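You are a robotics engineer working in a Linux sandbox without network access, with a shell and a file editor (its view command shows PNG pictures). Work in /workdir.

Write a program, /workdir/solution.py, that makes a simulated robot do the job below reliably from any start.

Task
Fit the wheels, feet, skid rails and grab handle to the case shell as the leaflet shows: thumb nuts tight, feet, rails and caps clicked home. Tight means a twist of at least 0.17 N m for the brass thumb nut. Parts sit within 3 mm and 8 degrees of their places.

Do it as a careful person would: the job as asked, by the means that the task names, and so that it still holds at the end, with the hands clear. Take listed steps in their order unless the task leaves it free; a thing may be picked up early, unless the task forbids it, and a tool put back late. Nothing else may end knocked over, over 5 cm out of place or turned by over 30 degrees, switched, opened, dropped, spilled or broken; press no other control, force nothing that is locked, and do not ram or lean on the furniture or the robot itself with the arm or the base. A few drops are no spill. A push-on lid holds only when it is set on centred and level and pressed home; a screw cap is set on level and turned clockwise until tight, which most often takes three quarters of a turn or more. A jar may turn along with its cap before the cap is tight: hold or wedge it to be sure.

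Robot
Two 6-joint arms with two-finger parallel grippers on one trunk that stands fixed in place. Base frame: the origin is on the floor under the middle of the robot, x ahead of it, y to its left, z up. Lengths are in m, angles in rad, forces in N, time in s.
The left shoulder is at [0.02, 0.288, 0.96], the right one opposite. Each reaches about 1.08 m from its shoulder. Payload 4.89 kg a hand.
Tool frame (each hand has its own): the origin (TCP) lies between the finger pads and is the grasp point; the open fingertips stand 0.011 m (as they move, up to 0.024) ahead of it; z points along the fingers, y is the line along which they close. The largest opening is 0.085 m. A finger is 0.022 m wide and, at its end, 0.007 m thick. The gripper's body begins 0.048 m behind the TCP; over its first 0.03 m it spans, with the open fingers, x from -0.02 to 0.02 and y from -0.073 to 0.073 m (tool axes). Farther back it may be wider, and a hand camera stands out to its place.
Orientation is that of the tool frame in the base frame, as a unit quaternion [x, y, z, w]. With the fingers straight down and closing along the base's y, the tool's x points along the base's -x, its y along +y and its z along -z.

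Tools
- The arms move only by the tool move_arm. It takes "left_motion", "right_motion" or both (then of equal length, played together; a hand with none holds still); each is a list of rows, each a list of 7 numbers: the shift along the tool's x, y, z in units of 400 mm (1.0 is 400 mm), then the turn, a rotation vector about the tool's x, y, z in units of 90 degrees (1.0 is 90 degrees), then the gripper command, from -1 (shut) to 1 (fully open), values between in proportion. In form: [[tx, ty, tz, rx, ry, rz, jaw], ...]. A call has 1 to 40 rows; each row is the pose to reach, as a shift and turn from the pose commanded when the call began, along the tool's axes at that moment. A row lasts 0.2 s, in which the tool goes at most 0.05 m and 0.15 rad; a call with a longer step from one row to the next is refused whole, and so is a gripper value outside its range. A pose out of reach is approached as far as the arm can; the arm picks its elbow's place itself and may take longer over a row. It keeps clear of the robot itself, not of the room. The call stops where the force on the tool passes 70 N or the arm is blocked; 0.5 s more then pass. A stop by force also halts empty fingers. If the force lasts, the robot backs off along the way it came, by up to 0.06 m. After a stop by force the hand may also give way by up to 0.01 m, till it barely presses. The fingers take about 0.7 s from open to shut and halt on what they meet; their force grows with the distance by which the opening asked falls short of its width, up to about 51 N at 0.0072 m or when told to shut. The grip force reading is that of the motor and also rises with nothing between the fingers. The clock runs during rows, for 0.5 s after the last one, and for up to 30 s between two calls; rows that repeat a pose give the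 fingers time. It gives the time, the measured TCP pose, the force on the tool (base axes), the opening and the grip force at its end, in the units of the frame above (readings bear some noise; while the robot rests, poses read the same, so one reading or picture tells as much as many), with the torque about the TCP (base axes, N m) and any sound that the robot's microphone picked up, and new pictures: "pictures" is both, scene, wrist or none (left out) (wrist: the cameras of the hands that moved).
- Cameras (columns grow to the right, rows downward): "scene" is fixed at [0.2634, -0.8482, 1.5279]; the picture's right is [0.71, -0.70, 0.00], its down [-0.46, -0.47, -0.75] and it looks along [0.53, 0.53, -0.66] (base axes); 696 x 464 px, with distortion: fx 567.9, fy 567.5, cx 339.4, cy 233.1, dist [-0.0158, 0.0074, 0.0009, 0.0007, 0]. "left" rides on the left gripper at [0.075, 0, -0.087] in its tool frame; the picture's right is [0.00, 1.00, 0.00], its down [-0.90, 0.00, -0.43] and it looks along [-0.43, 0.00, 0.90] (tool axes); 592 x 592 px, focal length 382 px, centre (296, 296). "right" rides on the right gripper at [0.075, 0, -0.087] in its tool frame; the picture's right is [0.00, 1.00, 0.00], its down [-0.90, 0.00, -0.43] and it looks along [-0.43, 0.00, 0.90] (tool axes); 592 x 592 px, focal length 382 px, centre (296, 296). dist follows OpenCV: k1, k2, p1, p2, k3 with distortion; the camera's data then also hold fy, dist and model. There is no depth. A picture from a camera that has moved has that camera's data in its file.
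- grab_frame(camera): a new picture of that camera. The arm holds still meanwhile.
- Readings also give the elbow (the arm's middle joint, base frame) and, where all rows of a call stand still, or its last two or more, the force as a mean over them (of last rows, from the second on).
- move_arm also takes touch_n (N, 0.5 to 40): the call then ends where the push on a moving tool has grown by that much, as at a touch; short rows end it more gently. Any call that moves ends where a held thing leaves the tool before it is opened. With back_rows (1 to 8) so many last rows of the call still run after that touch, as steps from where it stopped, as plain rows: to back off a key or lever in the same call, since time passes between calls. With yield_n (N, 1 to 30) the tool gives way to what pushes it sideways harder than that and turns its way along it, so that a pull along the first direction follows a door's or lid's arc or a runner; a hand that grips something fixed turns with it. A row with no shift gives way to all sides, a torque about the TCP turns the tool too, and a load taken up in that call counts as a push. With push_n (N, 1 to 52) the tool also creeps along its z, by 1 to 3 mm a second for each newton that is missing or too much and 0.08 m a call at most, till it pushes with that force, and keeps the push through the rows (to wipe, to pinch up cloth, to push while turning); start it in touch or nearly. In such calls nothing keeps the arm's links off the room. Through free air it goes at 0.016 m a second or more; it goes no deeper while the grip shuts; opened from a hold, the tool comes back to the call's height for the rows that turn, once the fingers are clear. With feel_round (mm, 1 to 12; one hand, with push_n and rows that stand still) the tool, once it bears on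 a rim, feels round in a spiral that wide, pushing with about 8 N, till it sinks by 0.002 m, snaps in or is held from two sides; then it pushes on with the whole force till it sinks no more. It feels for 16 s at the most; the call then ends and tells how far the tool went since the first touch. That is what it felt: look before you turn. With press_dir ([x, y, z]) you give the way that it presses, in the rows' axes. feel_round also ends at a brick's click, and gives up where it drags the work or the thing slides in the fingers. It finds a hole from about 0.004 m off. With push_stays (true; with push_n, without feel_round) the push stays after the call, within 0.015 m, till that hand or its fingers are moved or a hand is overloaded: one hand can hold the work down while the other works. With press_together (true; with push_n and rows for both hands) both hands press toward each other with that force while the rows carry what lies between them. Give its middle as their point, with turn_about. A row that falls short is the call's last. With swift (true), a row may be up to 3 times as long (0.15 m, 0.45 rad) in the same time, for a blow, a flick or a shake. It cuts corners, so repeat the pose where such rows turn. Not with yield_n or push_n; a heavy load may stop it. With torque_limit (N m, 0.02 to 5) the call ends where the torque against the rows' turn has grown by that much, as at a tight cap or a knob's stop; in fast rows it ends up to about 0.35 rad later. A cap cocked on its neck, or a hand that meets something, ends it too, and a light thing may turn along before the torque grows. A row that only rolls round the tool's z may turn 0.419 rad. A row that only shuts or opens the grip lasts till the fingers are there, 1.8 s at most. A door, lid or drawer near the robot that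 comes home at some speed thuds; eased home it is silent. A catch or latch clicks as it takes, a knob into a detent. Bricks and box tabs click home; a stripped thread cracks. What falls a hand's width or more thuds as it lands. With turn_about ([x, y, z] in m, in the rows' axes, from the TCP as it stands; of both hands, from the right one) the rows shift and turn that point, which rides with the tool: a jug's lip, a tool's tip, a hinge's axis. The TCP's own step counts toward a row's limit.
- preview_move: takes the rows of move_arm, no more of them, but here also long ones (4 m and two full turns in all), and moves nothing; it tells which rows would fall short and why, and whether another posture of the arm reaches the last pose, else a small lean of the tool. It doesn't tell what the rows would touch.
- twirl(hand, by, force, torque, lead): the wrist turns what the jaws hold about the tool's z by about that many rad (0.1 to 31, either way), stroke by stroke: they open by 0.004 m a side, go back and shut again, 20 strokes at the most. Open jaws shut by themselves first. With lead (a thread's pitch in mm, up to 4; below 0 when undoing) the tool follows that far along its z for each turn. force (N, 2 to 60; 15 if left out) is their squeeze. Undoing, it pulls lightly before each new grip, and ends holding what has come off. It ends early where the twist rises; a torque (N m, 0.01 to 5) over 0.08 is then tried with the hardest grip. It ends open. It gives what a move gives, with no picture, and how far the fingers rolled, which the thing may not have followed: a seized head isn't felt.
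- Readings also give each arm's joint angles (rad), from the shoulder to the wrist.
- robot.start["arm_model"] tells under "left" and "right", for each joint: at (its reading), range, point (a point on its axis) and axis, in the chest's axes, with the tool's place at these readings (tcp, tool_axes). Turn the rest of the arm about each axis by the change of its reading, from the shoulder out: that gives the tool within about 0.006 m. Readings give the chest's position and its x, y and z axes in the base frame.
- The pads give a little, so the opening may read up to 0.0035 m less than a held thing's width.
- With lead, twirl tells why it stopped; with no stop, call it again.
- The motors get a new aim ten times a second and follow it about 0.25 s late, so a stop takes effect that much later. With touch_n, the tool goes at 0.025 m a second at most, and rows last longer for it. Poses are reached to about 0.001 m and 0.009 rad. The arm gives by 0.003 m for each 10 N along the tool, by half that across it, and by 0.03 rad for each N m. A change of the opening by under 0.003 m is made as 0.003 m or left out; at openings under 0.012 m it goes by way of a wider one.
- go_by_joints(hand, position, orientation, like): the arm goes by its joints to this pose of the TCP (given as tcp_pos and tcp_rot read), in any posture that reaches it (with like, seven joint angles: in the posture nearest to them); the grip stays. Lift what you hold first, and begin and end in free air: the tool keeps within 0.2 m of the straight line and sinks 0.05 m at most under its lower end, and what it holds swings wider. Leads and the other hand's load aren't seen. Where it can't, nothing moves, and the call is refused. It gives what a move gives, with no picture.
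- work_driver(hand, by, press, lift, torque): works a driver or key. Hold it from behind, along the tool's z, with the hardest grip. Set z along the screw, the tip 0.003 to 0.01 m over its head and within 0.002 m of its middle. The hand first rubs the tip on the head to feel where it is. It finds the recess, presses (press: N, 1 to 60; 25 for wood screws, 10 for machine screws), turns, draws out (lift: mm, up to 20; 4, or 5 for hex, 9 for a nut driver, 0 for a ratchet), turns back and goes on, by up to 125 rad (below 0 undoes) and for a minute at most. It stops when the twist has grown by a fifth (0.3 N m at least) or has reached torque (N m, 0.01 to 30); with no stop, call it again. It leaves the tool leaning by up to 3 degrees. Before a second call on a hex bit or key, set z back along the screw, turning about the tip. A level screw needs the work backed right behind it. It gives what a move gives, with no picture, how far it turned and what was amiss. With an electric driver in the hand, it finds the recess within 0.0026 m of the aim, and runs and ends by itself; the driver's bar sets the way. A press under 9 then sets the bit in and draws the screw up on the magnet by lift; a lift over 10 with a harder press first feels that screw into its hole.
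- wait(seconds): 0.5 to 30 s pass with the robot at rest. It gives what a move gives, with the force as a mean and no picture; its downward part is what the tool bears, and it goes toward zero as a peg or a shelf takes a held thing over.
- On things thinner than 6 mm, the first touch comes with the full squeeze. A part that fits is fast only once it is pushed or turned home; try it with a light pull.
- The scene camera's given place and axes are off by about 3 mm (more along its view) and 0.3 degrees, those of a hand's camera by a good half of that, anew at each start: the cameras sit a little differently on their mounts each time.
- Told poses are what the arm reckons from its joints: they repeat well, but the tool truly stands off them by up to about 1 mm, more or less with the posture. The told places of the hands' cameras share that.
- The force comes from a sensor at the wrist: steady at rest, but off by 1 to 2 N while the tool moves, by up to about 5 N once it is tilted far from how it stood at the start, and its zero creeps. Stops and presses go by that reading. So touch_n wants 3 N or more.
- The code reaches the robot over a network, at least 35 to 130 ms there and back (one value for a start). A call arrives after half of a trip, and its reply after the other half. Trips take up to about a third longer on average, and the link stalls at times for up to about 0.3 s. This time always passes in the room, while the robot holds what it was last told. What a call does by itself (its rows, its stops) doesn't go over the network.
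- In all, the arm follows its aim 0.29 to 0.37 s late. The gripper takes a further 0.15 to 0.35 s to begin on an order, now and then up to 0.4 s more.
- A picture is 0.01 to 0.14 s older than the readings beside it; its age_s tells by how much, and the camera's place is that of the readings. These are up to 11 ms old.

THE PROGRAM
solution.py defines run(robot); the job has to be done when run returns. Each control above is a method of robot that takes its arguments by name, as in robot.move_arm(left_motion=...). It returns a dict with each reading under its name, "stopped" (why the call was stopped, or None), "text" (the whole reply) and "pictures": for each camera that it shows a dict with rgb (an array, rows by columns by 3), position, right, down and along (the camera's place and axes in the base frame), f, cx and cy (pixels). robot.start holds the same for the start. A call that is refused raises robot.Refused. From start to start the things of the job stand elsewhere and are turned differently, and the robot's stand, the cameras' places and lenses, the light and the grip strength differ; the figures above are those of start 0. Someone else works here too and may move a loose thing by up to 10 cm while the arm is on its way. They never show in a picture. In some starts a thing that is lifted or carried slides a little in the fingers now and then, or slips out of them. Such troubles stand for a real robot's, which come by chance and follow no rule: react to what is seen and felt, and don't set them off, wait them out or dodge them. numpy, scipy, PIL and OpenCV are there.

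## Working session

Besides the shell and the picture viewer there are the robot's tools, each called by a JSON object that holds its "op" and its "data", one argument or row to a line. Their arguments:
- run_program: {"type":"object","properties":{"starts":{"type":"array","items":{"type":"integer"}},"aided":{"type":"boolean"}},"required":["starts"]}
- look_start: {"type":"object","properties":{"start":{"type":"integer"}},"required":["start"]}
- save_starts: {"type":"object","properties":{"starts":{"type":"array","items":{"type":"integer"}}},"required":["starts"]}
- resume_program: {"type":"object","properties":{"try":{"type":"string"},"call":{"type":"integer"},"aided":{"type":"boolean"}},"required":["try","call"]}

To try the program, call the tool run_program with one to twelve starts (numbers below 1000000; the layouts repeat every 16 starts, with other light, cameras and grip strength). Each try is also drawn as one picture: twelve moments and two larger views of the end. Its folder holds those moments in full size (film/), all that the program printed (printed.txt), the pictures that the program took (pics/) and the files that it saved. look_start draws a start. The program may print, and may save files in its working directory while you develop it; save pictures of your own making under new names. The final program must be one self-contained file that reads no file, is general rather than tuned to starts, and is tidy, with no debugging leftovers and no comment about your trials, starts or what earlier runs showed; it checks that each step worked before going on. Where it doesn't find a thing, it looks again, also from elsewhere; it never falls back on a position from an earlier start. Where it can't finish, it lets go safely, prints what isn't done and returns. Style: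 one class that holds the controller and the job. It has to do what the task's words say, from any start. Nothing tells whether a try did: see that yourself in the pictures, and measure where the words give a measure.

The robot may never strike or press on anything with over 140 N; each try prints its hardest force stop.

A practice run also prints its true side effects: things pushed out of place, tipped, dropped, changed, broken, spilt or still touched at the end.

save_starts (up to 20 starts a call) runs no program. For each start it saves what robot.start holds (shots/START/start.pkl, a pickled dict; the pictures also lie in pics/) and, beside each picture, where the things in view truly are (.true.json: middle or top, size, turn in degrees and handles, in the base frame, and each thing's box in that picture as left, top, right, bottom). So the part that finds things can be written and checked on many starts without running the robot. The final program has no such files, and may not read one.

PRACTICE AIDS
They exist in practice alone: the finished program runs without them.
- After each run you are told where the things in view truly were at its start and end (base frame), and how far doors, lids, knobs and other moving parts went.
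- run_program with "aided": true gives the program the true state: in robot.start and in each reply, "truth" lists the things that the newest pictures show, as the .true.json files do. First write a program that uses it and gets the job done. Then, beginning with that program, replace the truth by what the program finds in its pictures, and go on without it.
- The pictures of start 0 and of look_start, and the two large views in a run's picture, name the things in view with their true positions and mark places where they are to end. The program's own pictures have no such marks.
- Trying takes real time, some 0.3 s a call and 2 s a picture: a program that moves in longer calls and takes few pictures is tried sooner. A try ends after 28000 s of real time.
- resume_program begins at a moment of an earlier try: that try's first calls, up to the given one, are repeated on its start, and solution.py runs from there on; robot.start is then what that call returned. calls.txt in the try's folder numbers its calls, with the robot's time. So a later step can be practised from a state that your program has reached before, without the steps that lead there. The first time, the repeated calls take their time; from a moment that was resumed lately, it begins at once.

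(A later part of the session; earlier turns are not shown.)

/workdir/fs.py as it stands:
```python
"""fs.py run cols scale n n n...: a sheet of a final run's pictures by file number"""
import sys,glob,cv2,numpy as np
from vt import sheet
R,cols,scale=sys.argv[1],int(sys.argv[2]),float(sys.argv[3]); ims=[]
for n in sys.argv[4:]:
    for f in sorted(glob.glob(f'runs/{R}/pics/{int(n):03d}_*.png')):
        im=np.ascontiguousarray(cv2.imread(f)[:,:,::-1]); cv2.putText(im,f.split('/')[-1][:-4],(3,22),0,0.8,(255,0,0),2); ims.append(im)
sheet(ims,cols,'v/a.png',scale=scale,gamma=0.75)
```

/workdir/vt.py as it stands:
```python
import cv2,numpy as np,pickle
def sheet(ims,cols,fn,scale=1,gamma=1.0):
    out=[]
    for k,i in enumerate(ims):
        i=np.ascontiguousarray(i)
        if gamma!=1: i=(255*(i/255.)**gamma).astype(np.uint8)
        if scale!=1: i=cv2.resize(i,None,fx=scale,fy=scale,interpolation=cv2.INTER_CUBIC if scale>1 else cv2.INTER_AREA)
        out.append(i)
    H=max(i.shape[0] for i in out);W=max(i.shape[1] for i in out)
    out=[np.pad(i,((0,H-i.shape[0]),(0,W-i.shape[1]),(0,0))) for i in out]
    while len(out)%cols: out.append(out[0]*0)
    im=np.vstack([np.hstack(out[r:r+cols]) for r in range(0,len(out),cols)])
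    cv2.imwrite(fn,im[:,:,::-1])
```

View /workdir/runs/050_start119/film.png

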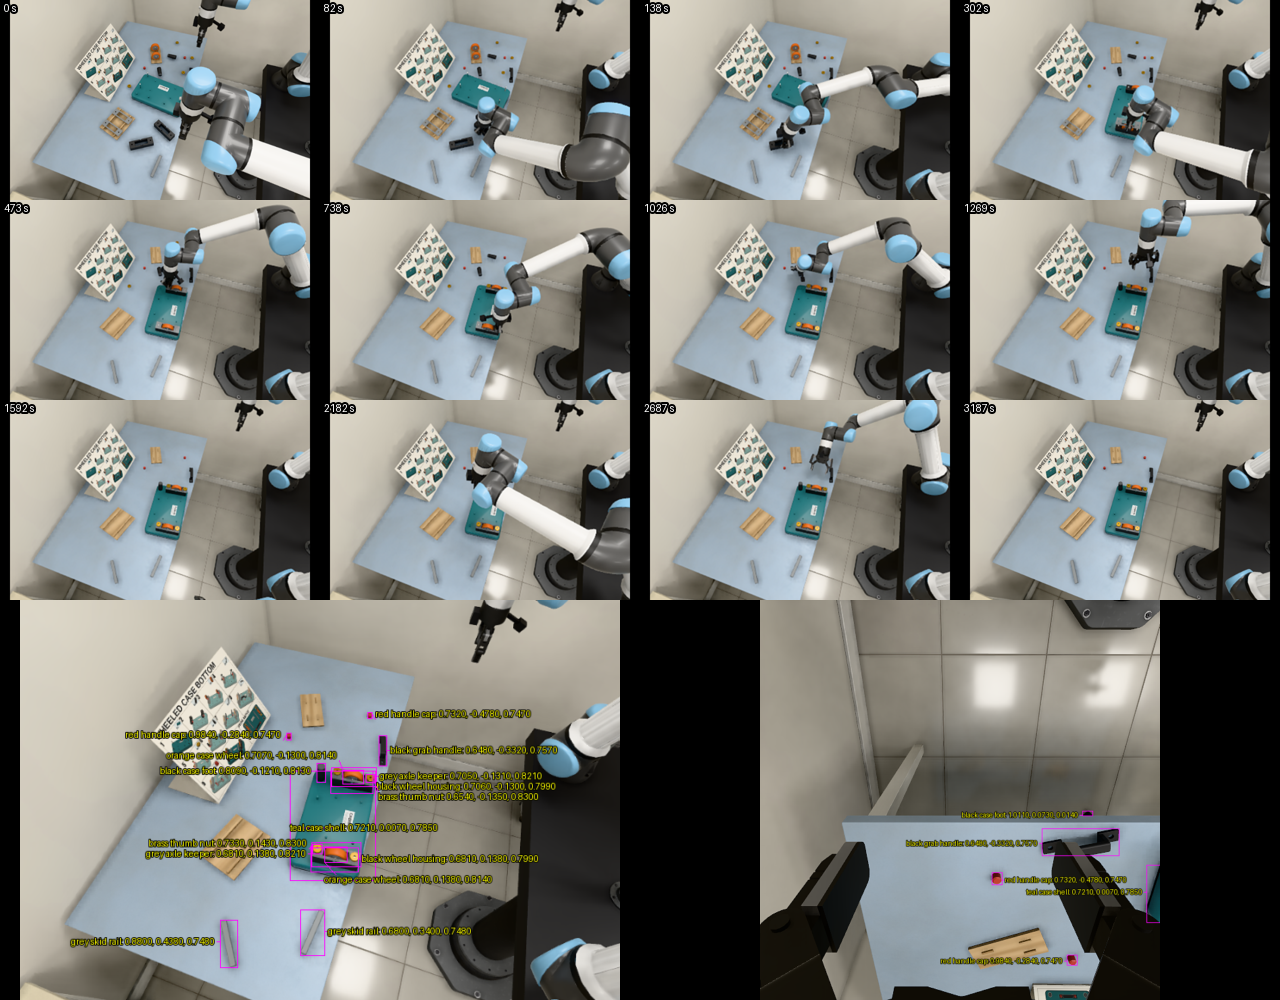

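```bash
cd /workdir; python fs.py 050_start119 4 0.55 425 426 428 429 434 435 436 440; sed -n 380,400p runs/050_start119/calls.txt; for n in 425 426 428 429 434; do cat runs/050_start119/pics/${n}_right.json; echo; done
```

```text
380 1102.8 s move_arm
381 1104.1 s move_arm
382 1105.8 s move_arm
383 1109.4 s move_arm
384 1114.0 s move_arm
385 1118.1 s move_arm
386 1137.2 s move_arm
387 1140.7 s move_arm
388 1144.4 s move_arm
389 1148.5 s move_arm
390 1150.9 s move_arm
391 1152.8 s move_arm
392 1158.2 s move_arm
393 1159.5 s move_arm
394 1160.6 s move_arm
395 1167.0 s move_arm
396 1171.7 s move_arm
397 1175.2 s move_arm
398 1179.7 s move_arm
399 1183.3 s move_arm
400 1187.9 s move_arm
{"position": [0.7933, -0.4545, 0.9518], "right": [0.0022, 1.0, -0.0013], "down": [0.9007, -0.0014, 0.4345], "along": [0.4345, -0.0021, -0.9007], "f": 382.3, "cx": 296.0, "cy": 296.0, "age_s": 0.109}
{"position": [0.7617, -0.4505, 0.8892], "right": [0.0591, 0.9982, 0.0045], "down": [0.924, -0.0564, 0.3782], "along": [0.3778, -0.0182, -0.9257], "f": 382.3, "cx": 296.0, "cy": 296.0, "age_s": 0.105}
{"position": [0.7614, -0.4499, 0.8586], "right": [0.0593, 0.9982, -0.0036], "down": [0.9229, -0.0535, 0.3812], "along": [0.3804, -0.0259, -0.9245], "f": 382.3, "cx": 296.0, "cy": 296.0, "age_s": 0.12}
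{"position": [0.6964, -0.3018, 0.8882], "right": [-0.6968, 0.7172, -0.001], "down": [0.6649, 0.6466, 0.3739], "along": [0.2688, 0.2599, -0.9274], "f": 382.3, "cx": 296.0, "cy": 296.0, "age_s": 0.109}
{"position": [0.6534, -0.2563, 0.9514], "right": [-0.0052, 1.0, -0.0021], "down": [0.7618, 0.0053, 0.6478], "along": [0.6478, 0.0019, -0.7618], "f": 382.3, "cx": 296.0, "cy": 296.0, "age_s": 0.119}
```

View /workdir/v/a.png

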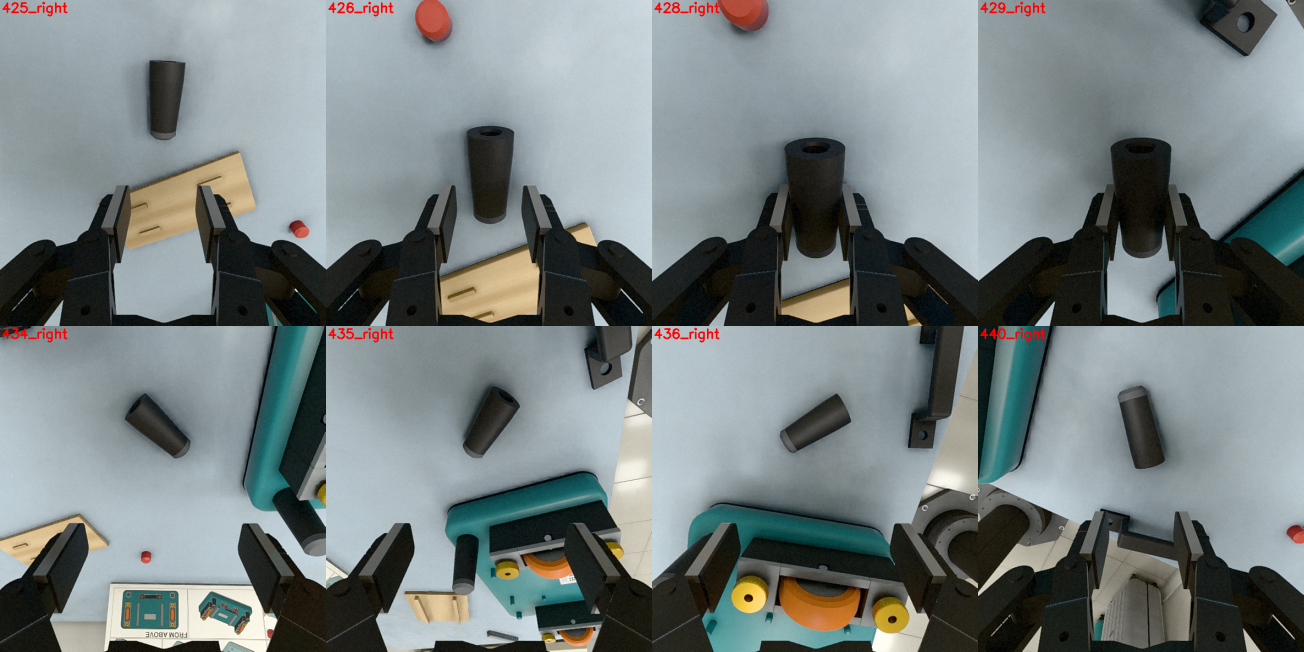

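```bash
cd /workdir; python fs.py 050_start119 3 0.6 440 441 443 447 448 449; for n in 440 441 443 447; do cat runs/050_start119/pics/${n}_right.json; echo; done; cat ed.py; grep -n "FOOT = " -B2 -A16 src/c_kit.py
```

```text
{"position": [0.7746, -0.2426, 0.9498], "right": [0.5001, -0.866, -0.0027], "down": [-0.7817, -0.4528, 0.4289], "along": [-0.3726, -0.2124, -0.9034], "f": 382.3, "cx": 296.0, "cy": 296.0, "age_s": 0.105}
{"position": [0.8323, -0.172, 0.8307], "right": [0.7069, -0.7073, -0.0015], "down": [-0.3673, -0.3689, 0.8538], "along": [-0.6045, -0.603, -0.5205], "f": 382.3, "cx": 296.0, "cy": 296.0, "age_s": 0.117}
{"position": [0.832, -0.172, 0.801], "right": [0.7068, -0.7074, -0.0016], "down": [-0.3671, -0.3687, 0.854], "along": [-0.6047, -0.603, -0.5202], "f": 382.3, "cx": 296.0, "cy": 296.0, "age_s": 0.11}
{"position": [0.6275, -0.0193, 1.1368], "right": [0.5519, 0.8339, 0.0034], "down": [0.7517, -0.4992, 0.4308], "along": [0.3609, -0.2353, -0.9024], "f": 382.3, "cx": 296.0, "cy": 296.0, "age_s": 0.105}
def sub(f,a,b):
    f='/workdir/'+f; s=open(f).read(); assert s.count(a)>=1,(f,a); open(f,'w').write(s.replace(a,b,1))
def between(f,a,b,new):
    f='/workdir/'+f; s=open(f).read(); i=s.index(a); j=s.index(b,i+1) if b else len(s); open(f,'w').write(s[:i]+new+s[j:])
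def add(f,new): open('/workdir/'+f,'a').write(new)
159-    seats=seats(STUDS, 83.6), entry=7.5, slack=9,
160-    grips=[grip((0, 0, 8), EY, 24, (6, 4, 2), angles=[0]), grip((0, 0, 8), EY, 24, (5, 3, 1.5), CORNERS)])
161:FOOT = kind(
162-    'foot', edged_body([lathe([(14.9, 0), (14.9, 12), (12.4, 58.3), (12.4, 63.2), (9.55, 66)])],
163-                       [(ring(6.5, 0), -EZ, 1)], step=1),
164-    (DARK,), 2, [(1, 0, -0.057), EZ, -EZ], trim=(GREY,), spins=ROUND, seats=seats(FOOT_PEGS, SHELL_TOP),
165-    entry=14, slack=9, clicks=[(0, 0, 66)],
166-    grips=[grip((0, 0, 36), EY, 27.5, (10, 6, 3)), grip((0, 0, 33), EZ, 66, (8, 5))])
167-RAIL = kind(
168-    'rail', edged_body([np.vstack([box(-8, 8, -60, 60, 0, 9), rounded(8, 60, 3, 9, 15.7, 3)])],
169-                       [(ring(3.5, 0, 0, y), -EZ, 1) for y in (-40, 40)]
170-                       + [(np.array([(x * side, -57, z), (x * side, 57, z)]), side * EX, weight)
171-                          for side in (-1, 1) for x, z, weight in ((8, 9.5, 0.15), (7.2, 14.7, 0.5))]),
172-    (GREY, DARK), 2, [EZ, -EZ, EX, EY], [EY], spins=HALF_TURN, seats=seats([(-72.5, 28), (72.5, 28)], SHELL_TOP),
173-    entry=8, slack=5, clicks=[(0, 0, 15.7), (0, 40, 15.7), (0, -40, 15.7)],
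174-    grips=[grip((0, 0, 9), EX, 16, (5, 3, 1, -1, -3)), grip((0, 0, 8), EX, 16, (5, 2, -1), alongs=(0, 25, 45)),
175-           grip((0, 0, 8), EZ, 15.7, (5, 2, -1), alongs=(0, 25, 48))])
176-HANDLE = kind(
177-    'handle', edged_body(
```

View /workdir/v/a.png

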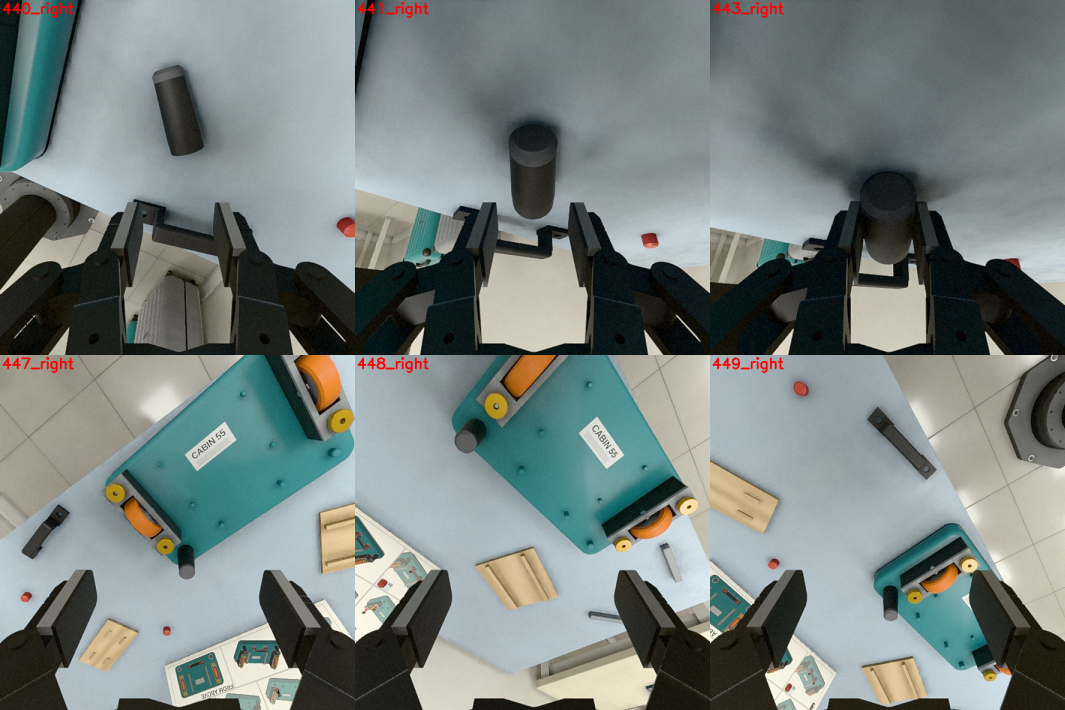

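```bash
cd /workdir; mkdir -p bak_049 && cp -r src bak_049/; ls runs/050_start112/pics | grep png | tr '\n' ' ' | sed 's/.png//g;s/_right/r/g;s/_left/l/g' | cut -c1-2600; echo; sed -n 125,160p src/c_kit.py; grep -n "def rough_grips" -A32 src/c_kit.py src/e_plan.py; grep -n "^def grip" -A30 src/c_kit.py
```

```text
000l 000r 000_scene 002r 004r 005r 007r 008r 010r 013l 014l 016l 017l 022r 024r 027r 030r 033r 040r 044r 046r 051r 052r 054r 055r 056r 058r 060l 062l 063l 064l 066l 069l 070l 075r 078r 080r 081r 084r 090r 091r 093r 095r 096r 102r 104r 105r 106r 108r 110r 111r 114r 115r 117r 118r 119r 120r 123l 124l 125l 126l 129r 130r 131r 134r 135r 137r 138r 141r 142r 143r 145r 146r 147r 149l 150l 152l 153l 155r 158r 159r 161r 163r 165r 166r 169r 170r 171r 172r 174r 175r 177l 178l 179l 180l 183r 184r 185r 188r 189r 191r 192r 197r 199r 200r 204r 206r 208r 212r 213r 215r 217r 218r 223r 225r 226r 229r 230r 232r 236r 238r 240r 242r 243r 246r 252r 254r 256r 258r 259r 261r 268r 270l 271l 273l 274l 276l 282l 283l 285l 287l 288l 293l 294l 295l 299r 300r 302r 303r 306r 307r 308r 309r 310r 311r 313l 315l 316l 317l 318l 320l 321l 324l 325l 327l 331r 332r 333r 334r 335r 336r 338l 339l 341l 342l 343l 344l 346l 350r 351r 352r 353r 355r 356r 358l 359l 360l 361l 362l 364l 365l 369r 370r 372r 373r 375r 381r 382r 383r 385r 388r 390r 437r 440r 441r 443r 446r 448r 495r 498r 499r 501r 504r 506r 548r 551r 552r 554r 556r 558r 600r 601r 603r 605r 607r 609r 615r 625r 626r 628r 630r 631r 634r 640r 641r 653l 654l 656l 657l 659l 666l 674l 675l 677l 678l 680l 686l 698r 699r 701r 702r 704r 710r 712r 713r 715r 718r 720r 726r 734r 735r 737r 739r 741r 747r 757r 758r 

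    name='wheel rack', colours=(WOOD,), trim=(),
    body=solid_body([box(-86, 86, -41, 41, 0, 6)] + mirrored([box(30, 60, -23, 23, 5, 12)], EX)))
HOUSING = kind(
    'housing', edged_body(
        mirrored([box(-20, 20, 36.2, 66, 0, 38.6)], EY) + mirrored([box(13.1, 20, -4.7, 4.7, 0, 29.6)], EX)
        + mirrored(mirrored([box(13.1, 20, 4.7, 36.2, 0, 38.6)], EX), EY), holes(4, STUD_HOLES, 38.6)),
    (DARK,), 2, [EZ, -EZ, EX, EY], [EY], trim=(GREY,), spins=HALF_TURN, seats=seats(WHEEL_PLACES, SHELL_TOP),
    entry=51.1, slack=3,
    grips=[grip((0, 0, 22), EX, 40, (10, 4)), grip((0, 0, 19.3), EX, 40, (10, 2, -6), alongs=(0, 25, 48)),
           grip((0, 0, 19.3), EZ, 38.6, (10, 2, -6), alongs=(0, 25, 42))])
WHEEL = kind(
    'wheel', edged_body(
        [lathe([(radius, side * z) for radius, z in TYRE for side in (-1, 1)], sides=60),
         lathe([(3.9, -18.8), (3.9, 18.8)], sides=20)],
        holes(21.3, [(0, 0)], 11.1, -11.1)),
    (ORANGE,), 2, [EX, tipped(17.5)], level=8, trim=(GREY, DARK, WHITE),
    spins=ROUND + [pose @ spin(math.pi, EX) for pose in ROUND],
    seats=seats(WHEEL_PLACES, 73.5, turn(-EY * math.pi / 2)),
    entry=9, slack=6.5, grips=[grip((0, 0, 0), EZ, 22, (-11, -14)), grip((0, 0, 0), EY, 64, (8, 4))])
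KEEPER = kind(
    'keeper', edged_body(
        mirrored([box(-20, 20, 34.6, 66.1, -2.4, 2.4)], EY) + mirrored([box(13.1, 20, -34.6, 34.6, -2.4, 2.4)], EX),
        holes(3.8, STUD_HOLES, 2.4, -2.4)),
    (GREY,), 2, [EZ], level=17, spins=HALF_TURN + [pose @ spin(math.pi, EX) for pose in HALF_TURN],
    seats=seats(WHEEL_PLACES, 81), entry=12.5, slack=8, drop=4,
    grips=[grip((0, 0, 0), EX, 40, (5, 3, 1.3, 0)), grip((0, 0, 0), EX, 40, (5, 1.3, 0), alongs=(25, 50)),
           grip((16.5, 0, 0), EX, 7, (4, 1.3, 0), alongs=(0, 16), price=3)])
NUT = kind(
    'thumb nut', edged_body(
        [lathe([(12.5, 4.3), (12.5, 11.1), (12, 12)])],
        [(ring(3.25, 12, sides=24), EZ, 1), (ring(12.52, 11.1), EZ, 0.6)]
        + [(ring(radius, z, sides=24), -EZ, 1) for radius, z in ((3.25, 0), (4.4, 0), (7.5, 0), (7.6, 4.3))],
        [lathe([(7.5, 0), (7.5, 4.7)], sides=24)], step=1),
    (BRASS, WOOD), 4, [EZ, -EZ, EX], [tipped(35), tipped(68), EX], trim=(WHITE,), spins=ROUND,
    seats=seats(STUDS, 83.6), entry=7.5, slack=9,
    grips=[grip((0, 0, 8), EY, 24, (6, 4, 2), angles=[0]), grip((0, 0, 8), EY, 24, (5, 3, 1.5), CORNERS)])
src/c_kit.py:56:def rough_grips(body, pose):
src/c_kit.py-57-    """Level pinches across a thing as it lies. It may turn in the fingers as they shut, so narrow and deep ones near
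src/c_kit.py-58-    its middle cost least."""
src/c_kit.py-59-    points, pinches = np.vstack([body.points, body.vertices]) / MM, []
src/c_kit.py-60-    ways = [turn(EZ * yaw * DEGREE) @ pose[:3, :3] for yaw in range(0, 180, 10)]
src/c_kit.py-61-    narrow, lengthwise, _ = min(ways, key=lambda way: np.ptp(points @ way[0]))
src/c_kit.py-62-    breadth, length = np.ptp(points @ narrow), np.ptp(points @ lengthwise)
src/c_kit.py-63-    for way, shift in product(ways, {round(share * (length - breadth)) for share in (0, -0.25, 0.25, -0.5, 0.5)}):
src/c_kit.py-64-        centre = body.middle / MM + shift * lengthwise
src/c_kit.py-65-        across, along, up = way @ (points - centre).T
src/c_kit.py-66-        passed, pinched = across[np.abs(along) < 25], up[np.abs(along) < 8]
src/c_kit.py-67-        if len(pinched) and np.ptp(passed) < FULL_OPENING / MM - 8:
src/c_kit.py-68-            point = centre + np.array([passed.min() + passed.max(), 0, pinched.min() + pinched.max()]) / 2 @ way
src/c_kit.py-69-            pinch = grip(point, way[0], np.ptp(passed), (8, 4, 0, -4), (0, -8, 8))
src/c_kit.py-70-            pinch.rough, pinch.costs = True, 3 * pinch.costs + 0.04 * np.ptp(passed) + 0.03 * abs(shift)
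src/c_kit.py-71-            pinches.append(pinch)
src/c_kit.py-72-    return sorted(pinches, key=lambda pinch: pinch.costs.min())
src/c_kit.py-73-
src/c_kit.py-74-
src/c_kit.py-75-def tipped(degrees):
src/c_kit.py-76-    return math.sin(degrees * DEGREE), 0, math.cos(degrees * DEGREE)
src/c_kit.py-77-
src/c_kit.py-78-
src/c_kit.py-79-def turns_matter(sort, pose):
src/c_kit.py-80-    """Whether a thing in this pose looks different when it is turned about the upright."""
src/c_kit.py-81-    return len(sort.spins) < len(ROUND) or abs(pose[2, 2]) < 0.99
src/c_kit.py-82-
src/c_kit.py-83-
src/c_kit.py-84-def same_way_up(sort, pose, other):
src/c_kit.py-85-    return max((pose @ symmetry)[2, :3] @ other[2, :3] for symmetry in sort.spins) > math.cos(12 * DEGREE)
src/c_kit.py-86-
src/c_kit.py-87-
src/c_kit.py-88-def nearest_rest(sort, pose):
40:def grip(point, across, width, bites, asides=(0,), angles=range(0, 360, 5), alongs=(0,), price=0):
41-    """The ways to pinch a thing at a point, or some mm along its y from there: tool poses in its frame, from some
42-    angles round the line along which the fingers close, with the fingertips so many mm past the point and so many
43-    aside of it."""
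44-    across, holds, costs = unit(np.array(across, float)), [], []
45-    first = -EZ if abs(across[2]) < 0.5 else EX
46-    first = unit(first - across * (first @ across))
47-    for angle, bite, aside, along, side in product(angles, bites, asides, alongs, (across, -across)):
48-        ahead = turn(across * angle * DEGREE) @ first
49-        holds.append(frame((point + along * EY) * MM, np.c_[np.cross(side, ahead), side, ahead])
50-                     @ frame((aside * MM, 0, bite * MM - fingertip(width * MM))))
51-        costs.append(price + 0.4 * bites.index(bite) / len(bites) + 0.04 * abs(aside) + 0.02 * along)
52-    return Record(point=np.array(point) * MM, width=width * MM, rough=False, holds=np.array(holds),
53-                  costs=np.array(costs))
54-
55-
56-def rough_grips(body, pose):
57-    """Level pinches across a thing as it lies. It may turn in the fingers as they shut, so narrow and deep ones near
58-    its middle cost least."""
59-    points, pinches = np.vstack([body.points, body.vertices]) / MM, []
60-    ways = [turn(EZ * yaw * DEGREE) @ pose[:3, :3] for yaw in range(0, 180, 10)]
61-    narrow, lengthwise, _ = min(ways, key=lambda way: np.ptp(points @ way[0]))
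62-    breadth, length = np.ptp(points @ narrow), np.ptp(points @ lengthwise)
63-    for way, shift in product(ways, {round(share * (length - breadth)) for share in (0, -0.25, 0.25, -0.5, 0.5)}):
64-        centre = body.middle / MM + shift * lengthwise
65-        across, along, up = way @ (points - centre).T
66-        passed, pinched = across[np.abs(along) < 25], up[np.abs(along) < 8]
67-        if len(pinched) and np.ptp(passed) < FULL_OPENING / MM - 8:
68-            point = centre + np.array([passed.min() + passed.max(), 0, pinched.min() + pinched.max()]) / 2 @ way
69-            pinch = grip(point, way[0], np.ptp(passed), (8, 4, 0, -4), (0, -8, 8))
70-            pinch.rough, pinch.costs = True, 3 * pinch.costs + 0.04 * np.ptp(passed) + 0.03 * abs(shift)
```

View /workdir/runs/050_start112/film.png

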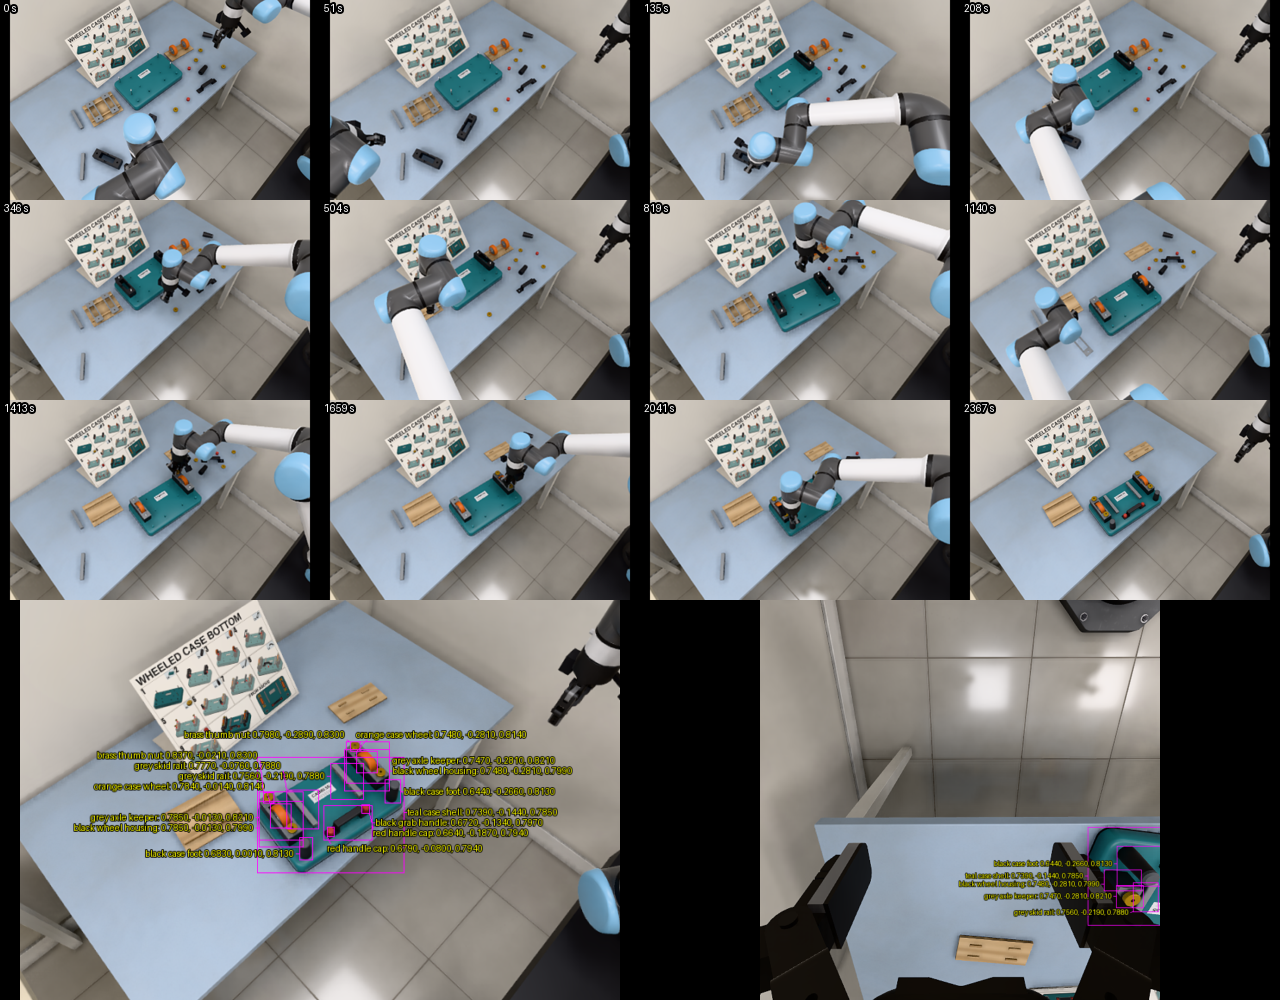

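```bash
cd /workdir; python fs.py 050_start112 3 0.7 299 300 302 324 325 327 369 370 372; for n in 302 327 372; do cat runs/050_start112/pics/${n}_*.json; echo; done
```

```text
{"position": [0.6523, 0.144, 0.8501], "right": [0.0068, 1.0, -0.0041], "down": [0.8974, -0.0043, 0.4412], "along": [0.4412, -0.0067, -0.8974], "f": 382.3, "cx": 296.0, "cy": 296.0, "age_s": 0.036}
{"position": [0.6595, 0.1601, 0.8526], "right": [-0.0046, 1.0, 0.0003], "down": [0.8983, 0.004, 0.4395], "along": [0.4395, 0.0023, -0.8983], "f": 382.3, "cx": 296.0, "cy": 296.0, "age_s": 0.024}
{"position": [0.6613, 0.1476, 0.8504], "right": [0.0012, 1.0, 0.0069], "down": [0.9016, -0.004, 0.4325], "along": [0.4325, 0.0057, -0.9016], "f": 382.3, "cx": 296.0, "cy": 296.0, "age_s": 0.022}
```

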